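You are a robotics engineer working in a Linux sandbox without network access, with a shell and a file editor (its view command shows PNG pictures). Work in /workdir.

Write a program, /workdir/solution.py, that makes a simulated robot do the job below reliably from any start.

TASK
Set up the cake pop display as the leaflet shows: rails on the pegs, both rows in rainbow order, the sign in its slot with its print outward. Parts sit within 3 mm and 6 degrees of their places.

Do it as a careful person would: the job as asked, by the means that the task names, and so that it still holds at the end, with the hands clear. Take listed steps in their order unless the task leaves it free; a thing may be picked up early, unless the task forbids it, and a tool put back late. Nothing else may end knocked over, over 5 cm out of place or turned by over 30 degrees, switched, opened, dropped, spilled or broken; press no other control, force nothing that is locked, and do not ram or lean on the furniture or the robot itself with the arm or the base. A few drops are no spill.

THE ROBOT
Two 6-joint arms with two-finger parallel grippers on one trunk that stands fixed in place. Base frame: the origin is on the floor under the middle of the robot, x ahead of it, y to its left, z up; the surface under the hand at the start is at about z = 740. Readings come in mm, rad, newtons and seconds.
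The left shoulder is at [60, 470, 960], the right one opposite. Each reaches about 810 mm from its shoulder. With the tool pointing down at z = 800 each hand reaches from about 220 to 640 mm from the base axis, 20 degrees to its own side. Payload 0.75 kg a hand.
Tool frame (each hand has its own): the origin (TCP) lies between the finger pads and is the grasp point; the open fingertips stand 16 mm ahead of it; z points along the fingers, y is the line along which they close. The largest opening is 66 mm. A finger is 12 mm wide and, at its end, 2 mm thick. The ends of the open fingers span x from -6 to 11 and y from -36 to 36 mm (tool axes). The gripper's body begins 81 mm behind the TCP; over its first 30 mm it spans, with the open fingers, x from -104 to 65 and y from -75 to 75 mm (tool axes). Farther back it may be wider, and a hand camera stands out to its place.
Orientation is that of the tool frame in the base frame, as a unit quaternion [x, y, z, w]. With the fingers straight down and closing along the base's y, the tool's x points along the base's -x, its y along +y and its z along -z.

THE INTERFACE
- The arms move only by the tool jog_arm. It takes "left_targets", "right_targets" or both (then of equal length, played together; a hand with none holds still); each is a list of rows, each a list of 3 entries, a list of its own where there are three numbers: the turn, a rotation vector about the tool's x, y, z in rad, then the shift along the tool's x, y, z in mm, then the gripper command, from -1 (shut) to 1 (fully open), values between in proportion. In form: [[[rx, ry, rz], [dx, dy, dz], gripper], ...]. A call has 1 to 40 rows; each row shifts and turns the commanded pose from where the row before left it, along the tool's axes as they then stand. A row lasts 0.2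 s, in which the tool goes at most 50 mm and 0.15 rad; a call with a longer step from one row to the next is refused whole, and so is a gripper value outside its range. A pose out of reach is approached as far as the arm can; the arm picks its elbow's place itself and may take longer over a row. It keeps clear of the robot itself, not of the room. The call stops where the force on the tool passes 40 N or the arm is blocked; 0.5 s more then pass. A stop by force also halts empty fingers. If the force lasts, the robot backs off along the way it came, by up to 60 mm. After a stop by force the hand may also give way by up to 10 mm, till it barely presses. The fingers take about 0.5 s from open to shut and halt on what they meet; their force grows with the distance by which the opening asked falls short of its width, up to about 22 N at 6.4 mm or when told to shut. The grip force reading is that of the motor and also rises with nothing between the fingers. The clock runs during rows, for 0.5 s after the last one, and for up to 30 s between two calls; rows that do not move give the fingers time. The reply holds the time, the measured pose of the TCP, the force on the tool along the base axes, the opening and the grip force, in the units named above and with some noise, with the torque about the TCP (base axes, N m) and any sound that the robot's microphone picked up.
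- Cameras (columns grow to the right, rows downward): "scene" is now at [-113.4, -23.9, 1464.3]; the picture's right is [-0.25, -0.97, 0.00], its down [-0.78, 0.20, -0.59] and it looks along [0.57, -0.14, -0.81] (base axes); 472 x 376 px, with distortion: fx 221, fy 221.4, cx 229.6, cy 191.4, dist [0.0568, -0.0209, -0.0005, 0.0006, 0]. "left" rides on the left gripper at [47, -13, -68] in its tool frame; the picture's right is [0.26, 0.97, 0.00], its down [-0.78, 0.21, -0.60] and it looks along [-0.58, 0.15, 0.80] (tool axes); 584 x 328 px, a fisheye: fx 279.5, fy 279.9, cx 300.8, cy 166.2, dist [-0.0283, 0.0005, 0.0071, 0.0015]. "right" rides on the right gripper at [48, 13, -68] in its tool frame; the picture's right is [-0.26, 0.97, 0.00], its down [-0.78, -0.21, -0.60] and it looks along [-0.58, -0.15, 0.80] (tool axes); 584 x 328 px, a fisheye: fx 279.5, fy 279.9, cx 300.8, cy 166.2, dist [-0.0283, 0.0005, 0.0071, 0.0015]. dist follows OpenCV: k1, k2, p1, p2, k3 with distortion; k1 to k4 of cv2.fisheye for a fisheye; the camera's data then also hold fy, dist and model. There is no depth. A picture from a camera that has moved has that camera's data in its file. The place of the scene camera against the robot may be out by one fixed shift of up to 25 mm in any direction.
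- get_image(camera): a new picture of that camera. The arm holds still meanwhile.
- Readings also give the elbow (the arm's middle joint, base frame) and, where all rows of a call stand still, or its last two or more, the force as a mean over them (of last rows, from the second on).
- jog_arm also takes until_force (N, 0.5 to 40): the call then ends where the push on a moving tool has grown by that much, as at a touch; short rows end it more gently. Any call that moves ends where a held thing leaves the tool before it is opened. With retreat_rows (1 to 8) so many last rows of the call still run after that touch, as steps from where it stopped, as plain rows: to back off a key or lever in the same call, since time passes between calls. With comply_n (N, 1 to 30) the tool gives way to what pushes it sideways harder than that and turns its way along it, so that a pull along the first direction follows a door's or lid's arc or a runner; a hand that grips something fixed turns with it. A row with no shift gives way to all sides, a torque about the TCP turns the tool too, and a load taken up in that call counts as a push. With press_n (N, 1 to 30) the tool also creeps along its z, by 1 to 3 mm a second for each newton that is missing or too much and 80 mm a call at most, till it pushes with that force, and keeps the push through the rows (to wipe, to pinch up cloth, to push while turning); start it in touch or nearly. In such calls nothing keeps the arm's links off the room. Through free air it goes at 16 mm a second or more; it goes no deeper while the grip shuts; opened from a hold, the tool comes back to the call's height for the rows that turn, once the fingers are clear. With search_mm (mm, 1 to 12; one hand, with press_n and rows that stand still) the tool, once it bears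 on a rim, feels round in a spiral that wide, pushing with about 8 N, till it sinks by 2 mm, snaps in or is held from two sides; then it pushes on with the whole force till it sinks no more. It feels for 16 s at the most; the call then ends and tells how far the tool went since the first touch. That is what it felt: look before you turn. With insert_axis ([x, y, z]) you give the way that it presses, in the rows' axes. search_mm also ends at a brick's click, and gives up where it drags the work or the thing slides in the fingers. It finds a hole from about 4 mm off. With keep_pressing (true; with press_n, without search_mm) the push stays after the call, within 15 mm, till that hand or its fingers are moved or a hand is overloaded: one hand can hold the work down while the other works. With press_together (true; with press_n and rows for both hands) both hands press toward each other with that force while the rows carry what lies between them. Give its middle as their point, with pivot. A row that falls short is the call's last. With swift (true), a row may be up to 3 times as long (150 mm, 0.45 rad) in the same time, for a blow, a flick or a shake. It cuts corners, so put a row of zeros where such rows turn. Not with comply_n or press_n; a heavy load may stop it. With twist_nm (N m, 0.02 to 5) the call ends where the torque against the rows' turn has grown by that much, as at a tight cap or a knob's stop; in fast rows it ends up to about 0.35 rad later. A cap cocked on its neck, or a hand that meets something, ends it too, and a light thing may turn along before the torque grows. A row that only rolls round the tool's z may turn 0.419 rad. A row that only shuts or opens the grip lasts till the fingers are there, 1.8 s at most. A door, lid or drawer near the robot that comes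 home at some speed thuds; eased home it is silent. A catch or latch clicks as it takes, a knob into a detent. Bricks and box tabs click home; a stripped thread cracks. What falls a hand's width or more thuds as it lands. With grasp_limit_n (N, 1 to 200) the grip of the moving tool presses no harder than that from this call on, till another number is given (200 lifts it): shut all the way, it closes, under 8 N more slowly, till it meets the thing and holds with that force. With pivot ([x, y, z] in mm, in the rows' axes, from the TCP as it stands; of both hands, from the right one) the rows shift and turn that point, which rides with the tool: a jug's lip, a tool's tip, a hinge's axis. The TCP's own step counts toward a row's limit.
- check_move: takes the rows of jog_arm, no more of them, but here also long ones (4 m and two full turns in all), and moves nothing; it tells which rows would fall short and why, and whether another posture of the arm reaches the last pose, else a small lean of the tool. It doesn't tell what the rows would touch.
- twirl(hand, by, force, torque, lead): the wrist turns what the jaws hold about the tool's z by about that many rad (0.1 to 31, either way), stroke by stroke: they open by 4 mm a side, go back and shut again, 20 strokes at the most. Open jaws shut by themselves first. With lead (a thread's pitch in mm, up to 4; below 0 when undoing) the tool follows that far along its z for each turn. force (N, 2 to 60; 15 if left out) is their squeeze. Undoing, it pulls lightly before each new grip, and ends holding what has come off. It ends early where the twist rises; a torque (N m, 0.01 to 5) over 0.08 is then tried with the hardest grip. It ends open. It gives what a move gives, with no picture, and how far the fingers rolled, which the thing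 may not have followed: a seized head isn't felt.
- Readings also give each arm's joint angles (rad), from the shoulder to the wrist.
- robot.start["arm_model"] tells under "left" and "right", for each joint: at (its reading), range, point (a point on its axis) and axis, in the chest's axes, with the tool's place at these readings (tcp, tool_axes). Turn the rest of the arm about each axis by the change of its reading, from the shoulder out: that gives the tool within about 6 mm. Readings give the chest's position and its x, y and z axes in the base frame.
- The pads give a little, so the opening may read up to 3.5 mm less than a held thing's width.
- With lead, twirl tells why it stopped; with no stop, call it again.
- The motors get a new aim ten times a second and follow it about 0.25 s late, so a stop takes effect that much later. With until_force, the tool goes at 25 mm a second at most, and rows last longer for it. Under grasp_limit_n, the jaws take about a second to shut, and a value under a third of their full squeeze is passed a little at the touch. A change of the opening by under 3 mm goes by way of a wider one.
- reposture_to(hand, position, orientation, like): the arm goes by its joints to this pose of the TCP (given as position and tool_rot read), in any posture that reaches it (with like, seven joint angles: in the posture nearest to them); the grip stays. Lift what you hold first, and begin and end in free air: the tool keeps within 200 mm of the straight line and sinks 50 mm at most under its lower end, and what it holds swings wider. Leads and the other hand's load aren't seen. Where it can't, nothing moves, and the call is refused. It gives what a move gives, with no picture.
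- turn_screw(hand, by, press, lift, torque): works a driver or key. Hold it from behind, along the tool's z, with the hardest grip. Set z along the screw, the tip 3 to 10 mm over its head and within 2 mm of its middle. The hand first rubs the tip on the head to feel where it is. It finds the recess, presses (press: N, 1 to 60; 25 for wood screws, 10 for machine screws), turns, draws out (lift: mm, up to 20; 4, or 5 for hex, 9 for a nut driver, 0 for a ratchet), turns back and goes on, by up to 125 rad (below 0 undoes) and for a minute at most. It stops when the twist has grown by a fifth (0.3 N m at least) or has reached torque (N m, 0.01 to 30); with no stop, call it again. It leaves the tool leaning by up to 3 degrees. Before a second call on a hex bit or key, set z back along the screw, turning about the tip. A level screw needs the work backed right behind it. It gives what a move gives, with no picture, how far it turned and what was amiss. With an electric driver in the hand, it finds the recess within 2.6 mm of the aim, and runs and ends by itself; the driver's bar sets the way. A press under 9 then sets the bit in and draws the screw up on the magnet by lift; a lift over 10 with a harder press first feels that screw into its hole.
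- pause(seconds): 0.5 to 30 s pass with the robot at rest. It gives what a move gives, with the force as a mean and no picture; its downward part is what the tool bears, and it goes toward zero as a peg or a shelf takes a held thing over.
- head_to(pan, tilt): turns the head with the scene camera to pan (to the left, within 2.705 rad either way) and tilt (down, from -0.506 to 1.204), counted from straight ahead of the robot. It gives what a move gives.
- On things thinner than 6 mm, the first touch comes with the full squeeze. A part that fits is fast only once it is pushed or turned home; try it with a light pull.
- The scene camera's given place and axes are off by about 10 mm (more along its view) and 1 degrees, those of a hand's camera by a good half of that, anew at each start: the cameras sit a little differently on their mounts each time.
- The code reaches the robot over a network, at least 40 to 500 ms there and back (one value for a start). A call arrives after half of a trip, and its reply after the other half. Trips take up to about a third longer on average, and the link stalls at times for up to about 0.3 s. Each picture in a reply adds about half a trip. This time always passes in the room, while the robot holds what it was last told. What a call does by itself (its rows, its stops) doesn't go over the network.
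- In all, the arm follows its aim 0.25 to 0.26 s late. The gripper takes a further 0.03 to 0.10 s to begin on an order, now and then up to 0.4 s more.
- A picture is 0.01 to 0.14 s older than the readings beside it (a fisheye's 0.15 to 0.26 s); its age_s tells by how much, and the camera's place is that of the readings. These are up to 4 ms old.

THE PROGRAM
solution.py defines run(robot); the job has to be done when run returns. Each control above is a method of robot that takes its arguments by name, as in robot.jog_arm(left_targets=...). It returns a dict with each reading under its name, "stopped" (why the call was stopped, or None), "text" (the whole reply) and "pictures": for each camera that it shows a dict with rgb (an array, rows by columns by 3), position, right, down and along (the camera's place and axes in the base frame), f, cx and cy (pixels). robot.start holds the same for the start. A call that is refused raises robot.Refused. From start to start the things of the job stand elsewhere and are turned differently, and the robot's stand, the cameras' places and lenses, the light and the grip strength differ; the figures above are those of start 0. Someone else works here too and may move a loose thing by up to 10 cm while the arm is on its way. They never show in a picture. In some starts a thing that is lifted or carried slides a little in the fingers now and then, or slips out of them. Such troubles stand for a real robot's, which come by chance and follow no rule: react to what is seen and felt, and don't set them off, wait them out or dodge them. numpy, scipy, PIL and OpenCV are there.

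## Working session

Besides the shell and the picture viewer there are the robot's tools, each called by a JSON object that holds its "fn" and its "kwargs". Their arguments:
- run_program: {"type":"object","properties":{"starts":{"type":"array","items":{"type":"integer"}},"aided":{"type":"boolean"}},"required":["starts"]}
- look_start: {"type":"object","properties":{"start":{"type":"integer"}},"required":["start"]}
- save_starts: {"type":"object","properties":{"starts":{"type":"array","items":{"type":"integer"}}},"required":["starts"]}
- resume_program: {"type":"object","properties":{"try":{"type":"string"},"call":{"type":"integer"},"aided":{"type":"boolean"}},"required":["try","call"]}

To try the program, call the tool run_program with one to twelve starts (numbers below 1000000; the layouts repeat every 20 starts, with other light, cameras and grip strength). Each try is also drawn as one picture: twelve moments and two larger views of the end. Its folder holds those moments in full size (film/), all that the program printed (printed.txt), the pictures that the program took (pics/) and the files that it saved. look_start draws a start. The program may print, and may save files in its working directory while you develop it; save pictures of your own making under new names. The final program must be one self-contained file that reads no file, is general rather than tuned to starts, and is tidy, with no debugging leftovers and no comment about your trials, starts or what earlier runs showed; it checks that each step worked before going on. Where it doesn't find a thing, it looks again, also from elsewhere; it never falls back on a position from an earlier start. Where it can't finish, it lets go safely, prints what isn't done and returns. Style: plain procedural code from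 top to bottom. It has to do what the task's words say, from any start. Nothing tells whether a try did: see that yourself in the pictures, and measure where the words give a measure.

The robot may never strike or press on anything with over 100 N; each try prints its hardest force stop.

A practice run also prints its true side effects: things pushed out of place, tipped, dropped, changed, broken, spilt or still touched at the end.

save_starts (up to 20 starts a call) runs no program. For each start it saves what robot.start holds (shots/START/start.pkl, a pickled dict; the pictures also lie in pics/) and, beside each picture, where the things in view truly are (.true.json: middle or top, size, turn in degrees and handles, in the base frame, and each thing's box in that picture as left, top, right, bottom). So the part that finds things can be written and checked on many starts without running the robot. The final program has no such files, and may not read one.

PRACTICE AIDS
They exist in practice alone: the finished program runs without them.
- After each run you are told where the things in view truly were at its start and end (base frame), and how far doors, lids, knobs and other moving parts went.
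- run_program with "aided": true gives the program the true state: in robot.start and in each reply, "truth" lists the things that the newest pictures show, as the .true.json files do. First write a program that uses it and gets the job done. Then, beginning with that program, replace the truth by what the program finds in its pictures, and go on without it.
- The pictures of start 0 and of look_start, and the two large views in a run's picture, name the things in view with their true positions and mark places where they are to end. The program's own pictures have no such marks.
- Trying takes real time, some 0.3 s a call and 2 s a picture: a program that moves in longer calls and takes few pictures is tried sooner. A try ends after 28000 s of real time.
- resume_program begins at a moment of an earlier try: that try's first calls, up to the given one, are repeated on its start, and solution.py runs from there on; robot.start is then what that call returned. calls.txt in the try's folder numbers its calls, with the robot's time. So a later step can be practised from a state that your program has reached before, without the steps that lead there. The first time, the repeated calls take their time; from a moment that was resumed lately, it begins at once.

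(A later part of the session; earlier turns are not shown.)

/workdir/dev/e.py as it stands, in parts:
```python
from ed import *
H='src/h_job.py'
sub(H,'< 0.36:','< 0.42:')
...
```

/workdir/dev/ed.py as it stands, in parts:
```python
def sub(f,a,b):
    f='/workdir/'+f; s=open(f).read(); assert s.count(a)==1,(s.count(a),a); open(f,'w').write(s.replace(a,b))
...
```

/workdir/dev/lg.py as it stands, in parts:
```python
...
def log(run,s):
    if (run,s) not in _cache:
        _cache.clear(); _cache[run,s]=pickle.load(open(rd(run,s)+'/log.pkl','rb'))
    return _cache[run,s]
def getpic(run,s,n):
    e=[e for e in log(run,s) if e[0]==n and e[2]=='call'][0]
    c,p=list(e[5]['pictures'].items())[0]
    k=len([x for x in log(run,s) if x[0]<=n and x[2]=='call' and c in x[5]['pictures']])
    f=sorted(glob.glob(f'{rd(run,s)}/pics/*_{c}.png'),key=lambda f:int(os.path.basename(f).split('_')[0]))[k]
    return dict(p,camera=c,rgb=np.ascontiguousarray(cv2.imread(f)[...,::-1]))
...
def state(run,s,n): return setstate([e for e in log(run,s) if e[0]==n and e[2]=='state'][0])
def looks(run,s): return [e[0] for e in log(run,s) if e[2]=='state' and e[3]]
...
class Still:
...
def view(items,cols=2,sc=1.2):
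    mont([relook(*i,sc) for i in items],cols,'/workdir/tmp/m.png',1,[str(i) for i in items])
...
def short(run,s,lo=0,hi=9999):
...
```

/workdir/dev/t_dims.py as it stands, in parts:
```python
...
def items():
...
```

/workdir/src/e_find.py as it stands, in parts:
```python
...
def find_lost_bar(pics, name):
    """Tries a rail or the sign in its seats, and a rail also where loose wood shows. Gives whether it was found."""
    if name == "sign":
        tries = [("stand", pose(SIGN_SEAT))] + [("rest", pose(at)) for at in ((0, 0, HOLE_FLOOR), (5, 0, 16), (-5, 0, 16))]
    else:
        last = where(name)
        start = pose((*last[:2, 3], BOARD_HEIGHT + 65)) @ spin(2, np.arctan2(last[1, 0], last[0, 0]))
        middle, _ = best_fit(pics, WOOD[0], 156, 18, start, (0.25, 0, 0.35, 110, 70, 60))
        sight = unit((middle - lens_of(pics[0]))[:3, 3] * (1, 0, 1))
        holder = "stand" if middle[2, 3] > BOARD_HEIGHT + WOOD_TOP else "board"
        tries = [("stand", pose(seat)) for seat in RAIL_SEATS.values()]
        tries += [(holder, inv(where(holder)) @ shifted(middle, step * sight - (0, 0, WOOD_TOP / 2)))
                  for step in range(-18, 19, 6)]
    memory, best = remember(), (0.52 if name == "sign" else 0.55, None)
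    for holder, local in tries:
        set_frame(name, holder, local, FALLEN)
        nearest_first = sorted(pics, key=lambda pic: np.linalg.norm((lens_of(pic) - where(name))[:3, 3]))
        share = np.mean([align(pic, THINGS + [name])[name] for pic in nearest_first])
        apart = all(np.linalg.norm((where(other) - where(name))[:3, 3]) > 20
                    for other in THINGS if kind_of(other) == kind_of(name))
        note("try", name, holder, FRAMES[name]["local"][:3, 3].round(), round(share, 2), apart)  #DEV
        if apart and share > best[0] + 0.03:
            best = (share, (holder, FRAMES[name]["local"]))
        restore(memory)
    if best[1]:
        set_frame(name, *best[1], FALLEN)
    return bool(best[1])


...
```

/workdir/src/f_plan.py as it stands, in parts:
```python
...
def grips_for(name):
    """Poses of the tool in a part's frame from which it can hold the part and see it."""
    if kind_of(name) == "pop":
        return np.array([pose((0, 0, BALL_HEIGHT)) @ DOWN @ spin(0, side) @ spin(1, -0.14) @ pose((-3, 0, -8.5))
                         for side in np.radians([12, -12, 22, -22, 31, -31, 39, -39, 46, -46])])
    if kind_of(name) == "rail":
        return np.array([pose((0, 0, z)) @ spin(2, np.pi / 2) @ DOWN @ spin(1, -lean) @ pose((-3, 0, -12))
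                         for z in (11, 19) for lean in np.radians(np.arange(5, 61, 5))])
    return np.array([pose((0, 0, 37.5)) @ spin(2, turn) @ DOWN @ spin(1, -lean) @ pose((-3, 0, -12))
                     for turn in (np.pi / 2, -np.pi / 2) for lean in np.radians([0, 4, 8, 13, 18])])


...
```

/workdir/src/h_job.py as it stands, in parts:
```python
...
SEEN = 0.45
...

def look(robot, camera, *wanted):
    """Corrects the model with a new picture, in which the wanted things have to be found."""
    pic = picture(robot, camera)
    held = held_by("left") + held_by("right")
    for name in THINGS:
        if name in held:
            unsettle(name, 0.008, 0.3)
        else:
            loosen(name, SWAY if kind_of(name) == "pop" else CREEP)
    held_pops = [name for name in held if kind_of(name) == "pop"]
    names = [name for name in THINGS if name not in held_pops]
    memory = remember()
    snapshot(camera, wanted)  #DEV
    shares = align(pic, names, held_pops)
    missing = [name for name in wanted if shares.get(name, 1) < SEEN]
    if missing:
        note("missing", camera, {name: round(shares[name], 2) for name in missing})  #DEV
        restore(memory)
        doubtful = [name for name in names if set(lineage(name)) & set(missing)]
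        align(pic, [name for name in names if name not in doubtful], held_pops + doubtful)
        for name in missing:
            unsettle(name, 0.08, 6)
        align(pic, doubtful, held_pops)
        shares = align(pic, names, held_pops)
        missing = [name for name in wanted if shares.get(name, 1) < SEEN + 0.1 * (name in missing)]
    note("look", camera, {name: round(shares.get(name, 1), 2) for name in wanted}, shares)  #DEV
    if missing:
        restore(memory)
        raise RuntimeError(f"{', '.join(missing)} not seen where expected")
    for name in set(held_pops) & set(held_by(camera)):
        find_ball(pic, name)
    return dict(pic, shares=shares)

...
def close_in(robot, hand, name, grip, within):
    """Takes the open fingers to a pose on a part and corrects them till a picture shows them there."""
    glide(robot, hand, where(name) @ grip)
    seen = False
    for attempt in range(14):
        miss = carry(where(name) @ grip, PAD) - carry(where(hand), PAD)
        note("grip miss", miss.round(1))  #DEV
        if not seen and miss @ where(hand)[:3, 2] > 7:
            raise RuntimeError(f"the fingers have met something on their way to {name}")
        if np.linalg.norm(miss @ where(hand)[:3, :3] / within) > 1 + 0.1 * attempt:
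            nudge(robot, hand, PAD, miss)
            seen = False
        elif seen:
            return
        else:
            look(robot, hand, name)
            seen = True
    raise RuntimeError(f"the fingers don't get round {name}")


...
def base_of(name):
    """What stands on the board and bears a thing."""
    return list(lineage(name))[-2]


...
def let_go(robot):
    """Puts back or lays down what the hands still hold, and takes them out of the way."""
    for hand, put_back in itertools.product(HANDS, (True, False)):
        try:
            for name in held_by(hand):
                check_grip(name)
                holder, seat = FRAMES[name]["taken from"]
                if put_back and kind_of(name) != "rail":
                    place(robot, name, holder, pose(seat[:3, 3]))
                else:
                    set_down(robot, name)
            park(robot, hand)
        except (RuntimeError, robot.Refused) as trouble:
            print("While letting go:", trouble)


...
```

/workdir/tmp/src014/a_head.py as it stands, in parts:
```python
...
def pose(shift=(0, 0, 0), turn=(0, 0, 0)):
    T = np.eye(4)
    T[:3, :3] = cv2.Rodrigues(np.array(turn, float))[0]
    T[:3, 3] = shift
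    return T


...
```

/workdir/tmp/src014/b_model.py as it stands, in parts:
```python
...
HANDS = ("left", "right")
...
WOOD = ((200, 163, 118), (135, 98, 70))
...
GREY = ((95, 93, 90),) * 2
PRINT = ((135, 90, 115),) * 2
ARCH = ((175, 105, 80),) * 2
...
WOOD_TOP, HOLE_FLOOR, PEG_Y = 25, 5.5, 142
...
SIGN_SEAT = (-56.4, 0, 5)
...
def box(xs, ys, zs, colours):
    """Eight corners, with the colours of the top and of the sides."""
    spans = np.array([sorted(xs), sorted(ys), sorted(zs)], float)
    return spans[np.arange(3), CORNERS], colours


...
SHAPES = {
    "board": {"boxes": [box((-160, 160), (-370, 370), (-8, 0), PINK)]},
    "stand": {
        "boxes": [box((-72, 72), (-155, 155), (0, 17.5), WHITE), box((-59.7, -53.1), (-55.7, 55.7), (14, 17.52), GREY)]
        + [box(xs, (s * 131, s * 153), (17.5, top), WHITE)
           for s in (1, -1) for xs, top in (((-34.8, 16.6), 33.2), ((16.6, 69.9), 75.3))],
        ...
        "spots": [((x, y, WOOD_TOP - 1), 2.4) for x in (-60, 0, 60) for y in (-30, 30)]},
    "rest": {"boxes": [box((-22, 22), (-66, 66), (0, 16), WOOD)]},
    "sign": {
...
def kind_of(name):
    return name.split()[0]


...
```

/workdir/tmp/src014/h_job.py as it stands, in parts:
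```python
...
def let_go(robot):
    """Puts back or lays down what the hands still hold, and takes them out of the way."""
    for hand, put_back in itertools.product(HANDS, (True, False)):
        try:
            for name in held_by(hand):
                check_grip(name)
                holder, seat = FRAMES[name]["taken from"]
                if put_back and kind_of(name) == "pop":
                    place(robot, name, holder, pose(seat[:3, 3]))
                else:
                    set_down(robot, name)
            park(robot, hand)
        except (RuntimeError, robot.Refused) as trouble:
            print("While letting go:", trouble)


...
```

View /workdir/tmp/m.png

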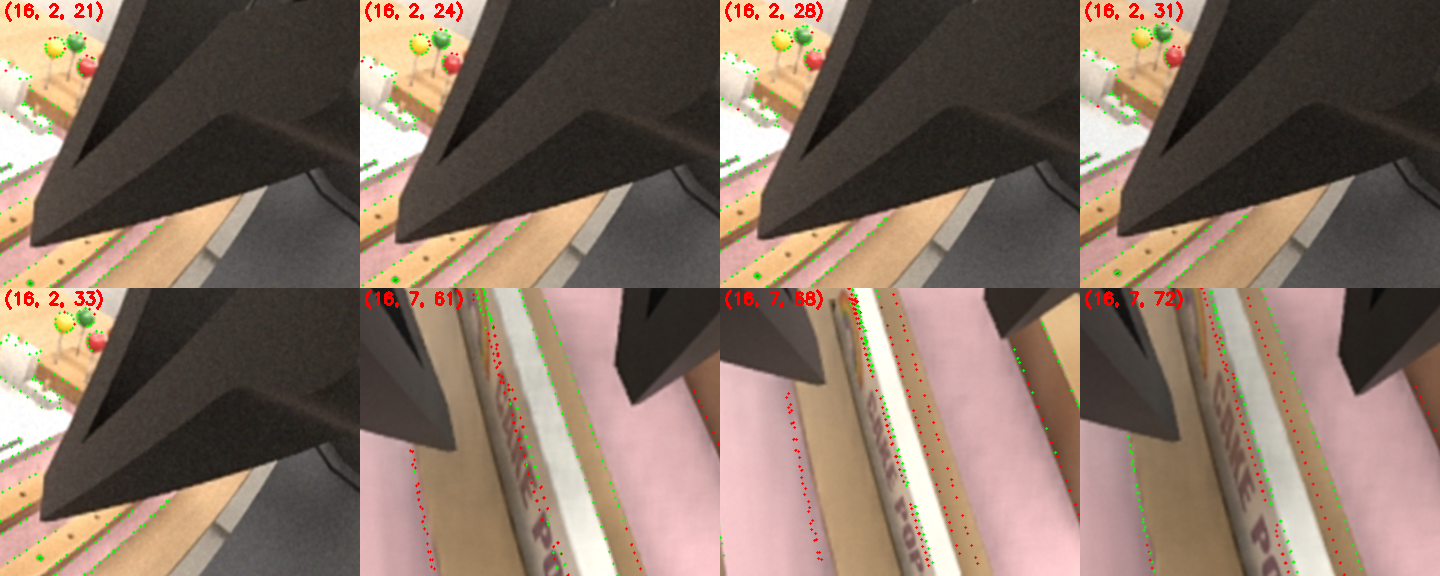

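```bash
cd /workdir/dev; cat > q.py <<'E'
exec(open('lg.py').read())
it=[]
for run,ss in ((14,range(60,72)),(15,(72,73,74,75,76,77,78,79,81,82,83,86))):
  for s in ss:
    n=[e[0] for e in log(run,s) if e[2]=='bring' and e[3]=='sign'][0]
    short(run,s,n+1)
    k=[x for x in looks(run,s) if x>n]
    if s in(62,73,78): it+=[(run,s,k[0]),(run,s,k[1])]
view(it[::2]+it[1::2],3,0.9)
E
python q.py | cut -c1-230
```

```text
60 .. 59... 61 gap5.1... 79. 76... 78... 76 #438bit(-0.6,-0.2,2.9,-0.5,-0.2,3.3) 79 #440sli(-0.9,-0.3,12.4,-1.1,-0.3,12.7). 79 #442sea(-0.0,-0.1,0.7,-0.2,-0.1,0.9).. S[] lost[]
61 .. 59.. 63 gap5.1... 76. 81..... 80. 81.. 77 #461bit(0.0,0.5,3.3,-0.1,0.5,2.7) 79 #463sli(-0.3,0.3,11.3,-0.6,0.3,11.9). 80 #465sea(-0.0,0.3,0.2,-0.2,0.3,0.8).. S[] lost[]
62 .. 67.. 47 gap4.7. [#452 sign has left the fingers]. S[] lost['sign']..
#464 t715 sign r20:. 79... 60 gap4.7... 82. 83... 81. 80 #486bit(0.5,0.5,1.0,-0.1,0.5,2.1) 82 #488sli(-0.1,0.2,11.2,-0.7,0.2,12.1). 82 #490sea(-0.1,0.2,0.2,-0.2,0.2,1.0).. S[] lost[]
63 .. 70... 63. 63 gap5.0... 83. 82.. 82. 82. 78 #479bit(-0.6,0.9,2.7,-1.0,0.8,0.9) 78 #481sli(-0.9,0.0,12.2,-1.5,0.0,12.6). 81 #483sea(-0.1,0.0,0.3,-0.2,0.0,0.9).. S[] lost[]
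64 .. 59.. 69. 60 gap4.9... 73. 70.. 72... 71. 73 #434bit(2.0,0.4,1.5,2.5,0.4,-0.9) 77 #436sli(1.9,-0.6,9.8,2.1,-0.6,9.3). 81 #438sea(0.0,0.1,0.4,-0.2,0.1,0.7).. S[] lost[]
65 .. 59... 48 gap4.8... 69. 78...... 75.. 76.. 78 #460bit(0.5,1.1,1.8,-0.3,1.1,0.2) 78 #462sli(0.7,0.2,11.4,-0.4,0.2,11.7). 80 #464sea(-0.0,0.2,0.4,-0.2,0.2,1.0).. S[] lost[]
66 .. 57.. 61 gap4.8... 77. 74.... 77. 83 #473bit(0.3,0.4,2.2,0.1,0.4,0.3) 81 #475sli(-0.3,-0.7,11.8,-0.9,-0.7,12.4). 79 #477sea(-0.2,-0.4,0.5,-0.2,-0.4,1.1).. S[] lost[]
67 . 60.. 69 gap4.9... 80. 79. 76. 76 #407bit(0.1,0.3,2.7,-0.0,0.3,2.5) 82 #409sli(-1.4,0.4,12.4,-1.7,0.4,12.7). 81 #411sea(0.1,0.3,0.4,-0.2,0.3,0.8).. S[] lost[]
68 .. 57.. 55 gap4.8... 82. 76. 77... 80 #483bit(-0.1,-0.6,3.7,-0.6,-0.7,4.5) 76 #485sli(-1.8,-1.1,11.4,-2.2,-1.1,12.4). 79 #487sea(-0.1,-0.3,0.5,-0.2,-0.3,0.9).. S[] lost[]
69 .. 70.. 70 gap5.0... 80. 74.. 70. 71.... 69. 73 #469bit(-0.5,0.3,0.9,-0.2,0.2,3.1) 80 #471sli(-2.0,0.4,11.8,-1.6,0.4,12.5). 82 #473sea(-0.1,0.3,0.4,-0.1,0.3,1.0).. S[] lost[]
70 .. 70.. 56 gap5.1... 83. 80. 80.. 80. 79. 83 #443bit(1.4,0.4,1.3,1.9,0.4,-0.5) 78 #445sli(0.6,0.1,10.8,0.9,0.1,10.8). 82 #447sea(0.0,0.3,0.2,-0.2,0.3,0.8).. S[] lost[]
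71 .. 70.. 64 gap4.8... 75. 74. 74.. 76 #430bit(-0.9,0.8,2.9,-1.0,0.8,1.5) 79 #432sli(-1.6,0.4,12.1,-2.0,0.4,12.6). 80 #434sea(0.0,0.3,0.3,-0.1,0.3,0.9).. S[] lost[]
72 .. 59... 60 gap5.0... 77. 71....... 78... 78 #484bit(-0.6,-1.1,0.2,-0.7,-1.1,-0.0) 76 #486sli(-2.0,-1.1,10.0,-2.5,-1.1,11.0). 81 #488sea(-0.0,0.2,0.2,-0.2,0.2,0.8).. S[] lost[]
73 .. 70.. 64 gap4.8... 82. 73.. 74. 73 #428bit(-0.3,0.4,3.1,-0.7,0.4,3.2) 83 #430sli(-1.1,0.1,11.6,-1.9,0.1,12.5). 83 #432sea(-0.0,0.2,0.2,-0.3,0.2,0.7).. S[] lost[]
74 .. 70.. 57 gap4.8... 69. 78...... 77. 79 #462bit(1.9,0.1,1.5,2.4,0.1,-0.5) 78 #464sli(1.8,-0.4,10.0,2.2,-0.4,9.6). 80 #466sea(-0.1,0.1,0.2,-0.2,0.1,0.7).. S[] lost[]
75 .. 59.. 63 gap5.0... 78. 78.. 76... 76 #515bit(-1.5,-0.9,-0.3,-1.3,-0.9,-0.2) 80 #517sli(-2.8,-0.5,12.1,-2.9,-0.5,12.9). 80 #519sea(-0.1,-0.2,0.5,-0.2,-0.2,0.9).. S[] lost[]
76 .. 59.. 62 gap5.0... 62. 74. 81.. 77... 63 #532bit(-0.6,-1.3,-1.2,-0.8,-1.3,-0.4) M#534 73 #534sli(0.6,-0.2,10.7,-0.1,-0.2,11.9). 76 #536sea(-0.0,0.2,0.2,0.0,0.2,1.0).. S[] lost[]
77 .. 70... 64 gap4.8... 69. 78. 73... 78 #454bit(-2.5,-1.2,-0.8,-2.2,-1.2,-0.3) 81 #456sli(-1.4,-0.0,0.5,-1.1,-0.0,0.7). 74... 72... 78 #470bit(-1.6,-0.4,0.5,-2.2,-0.4,0.5) M#472 81 #472sli(-1.9,-0.3,12.1,-3.2,-0.4,13.9). 80 #474
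78 .. 56.. 62 gap5.0... 73. 75.. 72. 78 #475bit(-0.4,0.1,1.7,-0.4,0.1,2.1) 81 #477sli(-2.2,-0.2,12.6,-1.9,-0.2,13.0). 81 #479sea(-0.0,-0.1,0.8,-0.1,-0.1,1.3).. S[] lost[]
79 .. 70.. 60 gap4.9... 82. 85.. 80. 82 #446bit(2.4,0.1,2.3,2.7,0.0,1.3) 77 #448sli(1.7,-0.2,9.9,1.9,-0.2,9.9). 80 #450sea(0.0,0.4,0.4,-0.2,0.4,1.0).. S[] lost[]
81 .. 70.. 61. 60 gap4.8... 80. 73.... 79. 76 #450bit(1.9,0.9,1.6,2.4,0.9,0.7) 72 #452sli(1.5,0.7,9.3,2.1,0.7,7.4). 69 #454sea(0.1,0.5,0.0,-0.0,0.5,0.1).. S[] lost[]
82 .. 70.. 67. 69 gap4.8... 82. 74... 76. 73. 75 #465bit(0.7,0.0,1.5,0.0,0.0,0.4) 81 #467sli(0.3,-0.6,11.6,-0.7,-0.6,12.3). 80 #469sea(-0.1,-0.1,0.4,-0.2,-0.1,0.7).. S[] lost[]
83 .. 59.. 65. 62 gap4.8... 76. 78..... 79... 80 #438bit(0.1,-0.4,6.0,-0.2,-0.4,5.2) 77 #440sli(-0.5,-0.7,11.3,-1.0,-0.7,12.1). 81 #442sea(0.0,0.2,0.5,-0.2,0.2,1.0).. S[] lost[]
86 .. 57.. 47 gap5.0... 77. 74..... 74... 79 #471bit(-0.6,-0.6,4.2,-0.7,-0.6,4.3) 79 #473sli(-1.6,-0.7,11.8,-2.1,-0.7,12.7). 80 #475sea(-0.1,-0.1,0.6,-0.1,-0.1,1.2).. S[] lost[]
```

View /workdir/tmp/m.png

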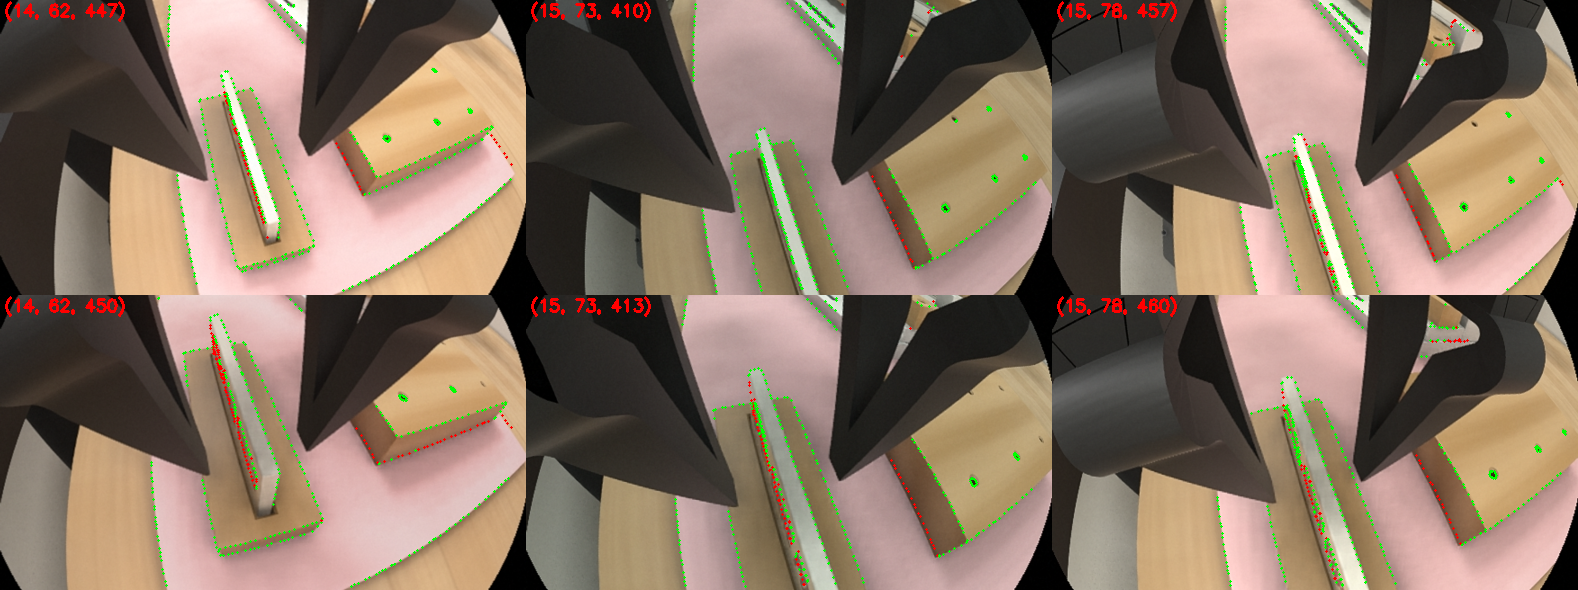

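```bash
cd /workdir/dev; cat > q.py <<'E'
exec(open('lg.py').read())
base=list(SHAPES['rest']['boxes'])
V={'none':[], **{f'{w}':[box((-w,w),(-57,57),(14,16.02),((125,100,72),)*2)] for w in (4,4.5,5)}}
def one(rs):
    run,s=rs;out=[];last={}
    def nt(*a):
        if a[0]=='look': last['sh']=a[3]
        if a[0]=='missing': last['m']=1
    globals()['note']=nt
    ks=[e[0] for e in log(run,s) if e[2]=='state' and e[4]==('sign',) and e[5]['sign']['parent']=='rest'][:2]
    for k in ks:
        r=[]
        for v in V.values():
            SHAPES['rest']['boxes']=base+v
            c,w=state(run,s,k);last.clear()
            try: look(Still(getpic(run,s,k)),c,*w)
            except RuntimeError: pass
            r.append((last['sh']['sign'],last['sh']['rest'],last.get('m',0)))
        out.append(r)
    return out
from multiprocessing import Pool
A=np.array(Pool(2).map(one,[(14,s) for s in range(60,72)]+[(15,s) for s in (72,73,74,75,76,77,78,79,81,82,83,86)]+[(16,s) for s in range(8)]))
for i,k in enumerate(V):
    for j in (0,1): print(k,j,'mean',A[:,j,i].mean(0),'low sign',np.sort(A[:,j,i,0])[:5],'rest',np.sort(A[:,j,i,1])[:4])
E
python q.py
```

```text
none 0 mean [0.64 0.84 0.03] low sign [0.57 0.58 0.58 0.58 0.58] rest [0.75 0.76 0.76 0.76]
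none 1 mean [0.61 0.76 0.  ] low sign [0.46 0.47 0.49 0.56 0.56] rest [0.57 0.59 0.59 0.71]
4 0 mean [0.68 0.85 0.03] low sign [0.56 0.58 0.58 0.59 0.6 ] rest [0.7  0.71 0.71 0.78]
4 1 mean [0.66 0.81 0.  ] low sign [0.47 0.47 0.48 0.58 0.59] rest [0.65 0.66 0.67 0.77]
4.5 0 mean [0.68 0.85 0.03] low sign [0.51 0.56 0.57 0.58 0.58] rest [0.75 0.78 0.78 0.79]
4.5 1 mean [0.67 0.8  0.03] low sign [0.44 0.49 0.49 0.62 0.62] rest [0.64 0.68 0.68 0.76]
5 0 mean [0.68 0.86 0.03] low sign [0.51 0.56 0.57 0.58 0.58] rest [0.75 0.78 0.79 0.79]
5 1 mean [0.66 0.8  0.  ] low sign [0.46 0.47 0.48 0.62 0.62] rest [0.65 0.67 0.67 0.75]
```

```bash
cd /workdir/dev; cat > e1.py <<'E'
from ed import *
H='src/h_job.py'
sub(H,'if put_back and kind_of(name) != "rail":','if put_back and kind_of(name) == "pop":')
sub('src/b_model.py','''    "rest": {"boxes": [box((-22, 22), (-66, 66), (0, 16), WOOD)]},''','''    "rest": {"boxes": [box((-22, 22), (-66, 66), (0, 16), WOOD), box((-4.5, 4.5), (-57, 57), (14, 16.02), GROOVE)]},''')
sub('src/b_model.py','''PRINT = (''','''GROOVE = ((125, 100, 72),) * 2
PRINT = (''')
sub(H,'''            look(robot, hand, name)
            seen = True''','''            look(robot, hand, base_of(name) if name == "sign" else name)
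            seen = True''')
sub('src/e_find.py','''        tries = [("stand", pose(SIGN_SEAT))] + [("rest", pose(at)) for at in ((0, 0, HOLE_FLOOR), (5, 0, 16), (-5, 0, 16))]
''','''        tries = [("rest", pose(at)) for at in ((0, 0, HOLE_FLOOR), (5, 0, 16), (-5, 0, 16))]
        tries.append(("stand", pose(SIGN_SEAT)))
''')
E
python e1.py; cat > q.py <<'E'
exec(open('lg.py').read())
import collections
D=collections.defaultdict(list)
for run,ss in ((14,range(60,72)),(15,(72,73,74,75,76,77,78,79,81,82,83,86))):
  for s in ss:
    for e in log(run,s):
        if e[2]=='bring': k=0
        if e[2]=='state': st=e;m=None
        if e[2]=='missing': m=e[4]
        if e[2]=='look' and e[4]:
            k+=1
            for name,v in e[4].items():
                par=st[5][name]['parent']
                tag=kind_of(name)+(' own' if par==e[3] else ' other' if par in HANDS else ' for '+kind_of(list(e[4])[0]) if name=='stand' else ' first' if k==1 else ' close' if k<5 else ' seated')
                D[tag].append((round(float(m[name] if m and name in m else v),2),run,s,e[0]))
for t,v in sorted(D.items()): print(t,len(v),'med %.2f'%np.median([x[0] for x in v]),' '.join('%.2f:%d#%d'%(x[0],x[2],x[3]) for x in sorted(v)[:8]))
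view([x[1:] for x in sorted(D['rail close'])[:3]],3,0.9)
E
python q.py
```

```text
pop close 354 med 0.85 0.60:61#261 0.61:77#231 0.62:74#275 0.63:65#409 0.64:60#73 0.64:66#68 0.64:68#64 0.66:60#230
pop first 311 med 0.82 0.51:76#323 0.52:61#258 0.52:62#277 0.52:70#254 0.52:74#272 0.52:86#256 0.53:65#272 0.54:72#281
pop own 1877 med 1.00 1.00:60#79 1.00:60#81 1.00:60#83 1.00:60#88 1.00:60#90 1.00:60#92 1.00:60#106 1.00:60#108
pop seated 312 med 0.78 0.51:65#269 0.51:75#259 0.52:76#320 0.53:78#264 0.54:65#298 0.54:69#264 0.54:72#306 0.57:61#140
rail close 54 med 0.86 0.42:79#39 0.50:72#53 0.52:86#42 0.58:62#48 0.59:77#38 0.62:79#49 0.63:82#36 0.63:86#11
rail first 56 med 0.88 0.01:63#8 0.01:70#8 0.01:74#8 0.02:72#43 0.03:62#39 0.76:61#8 0.79:66#8 0.79:86#8
rail other 257 med 0.84 0.46:71#16 0.47:82#16 0.49:64#16 0.54:67#18 0.55:78#16 0.56:60#43 0.57:76#17 0.59:65#16
rail seated 48 med 0.83 0.71:81#30 0.74:60#32 0.74:70#41 0.74:71#34 0.74:72#40 0.74:73#36 0.75:61#31 0.75:62#36
sign close 30 med 0.62 0.47:62#450 0.47:86#451 0.48:65#436 0.55:68#467 0.56:70#422 0.58:74#443 0.60:62#470 0.60:64#414
sign first 25 med 0.60 0.56:78#457 0.58:66#453 0.58:68#464 0.58:86#448 0.59:60#416 0.59:61#436 0.59:64#409 0.59:65#432
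sign other 134 med 0.82 0.18:76#534 0.26:77#472 0.62:76#517 0.63:76#531 0.69:65#441 0.69:74#448 0.69:77#443 0.72:81#452
sign seated 24 med 0.80 0.69:81#454 0.76:76#536 0.79:60#442 0.79:66#477 0.79:68#487 0.80:61#465 0.80:65#464 0.80:71#434
stand for pop 1877 med 0.86 0.65:67#326 0.68:71#348 0.69:66#329 0.69:67#273 0.69:71#350 0.69:76#441 0.69:77#420 0.70:65#350
stand for rail 257 med 0.74 0.64:66#21 0.64:72#30 0.64:76#19 0.65:63#45 0.65:70#32 0.65:71#50 0.65:77#22 0.66:62#24
stand for sign 109 med 0.78 0.69:69#465 0.70:64#421 0.70:69#456 0.71:64#430 0.71:69#459 0.71:72#469 0.72:64#425 0.72:77#464
39 rail 1 not seen where expected
```

View /workdir/tmp/m.png

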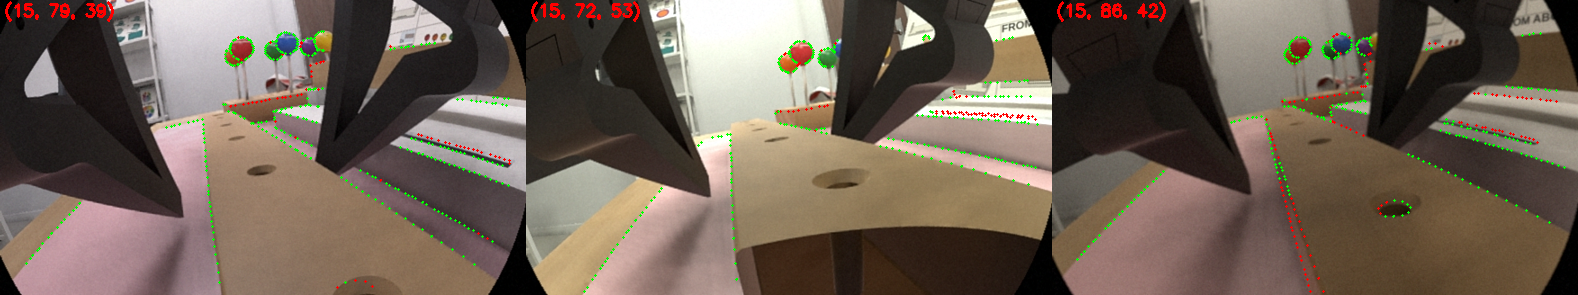

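```bash
cd /workdir/dev; cat > e1.py <<'E'
from ed import *
H='src/h_job.py'
sub(H,'look(robot, hand, base_of(name) if name == "sign" else name)','look(robot, hand, name, least=0.3)')
sub(H,'def look(robot, camera, *wanted):','def look(robot, camera, *wanted, least=SEEN):')
sub(H,'if shares.get(name, 1) < SEEN]','if shares.get(name, 1) < least]')
sub(H,'if shares.get(name, 1) < SEEN + 0.1','if shares.get(name, 1) < least + 0.1')
sub('src/f_plan.py','np.arange(5, 61, 5)','np.arange(5, 46, 5)')
E
python e1.py; cat > q.py <<'E'
exec(open('lg.py').read())
view([(14,71,16),(15,82,16),(14,60,43),(15,76,323),(14,61,258),(14,65,269)],3,0.9)
E
python q.py
```

```text
16 rail 2 not seen where expected
```

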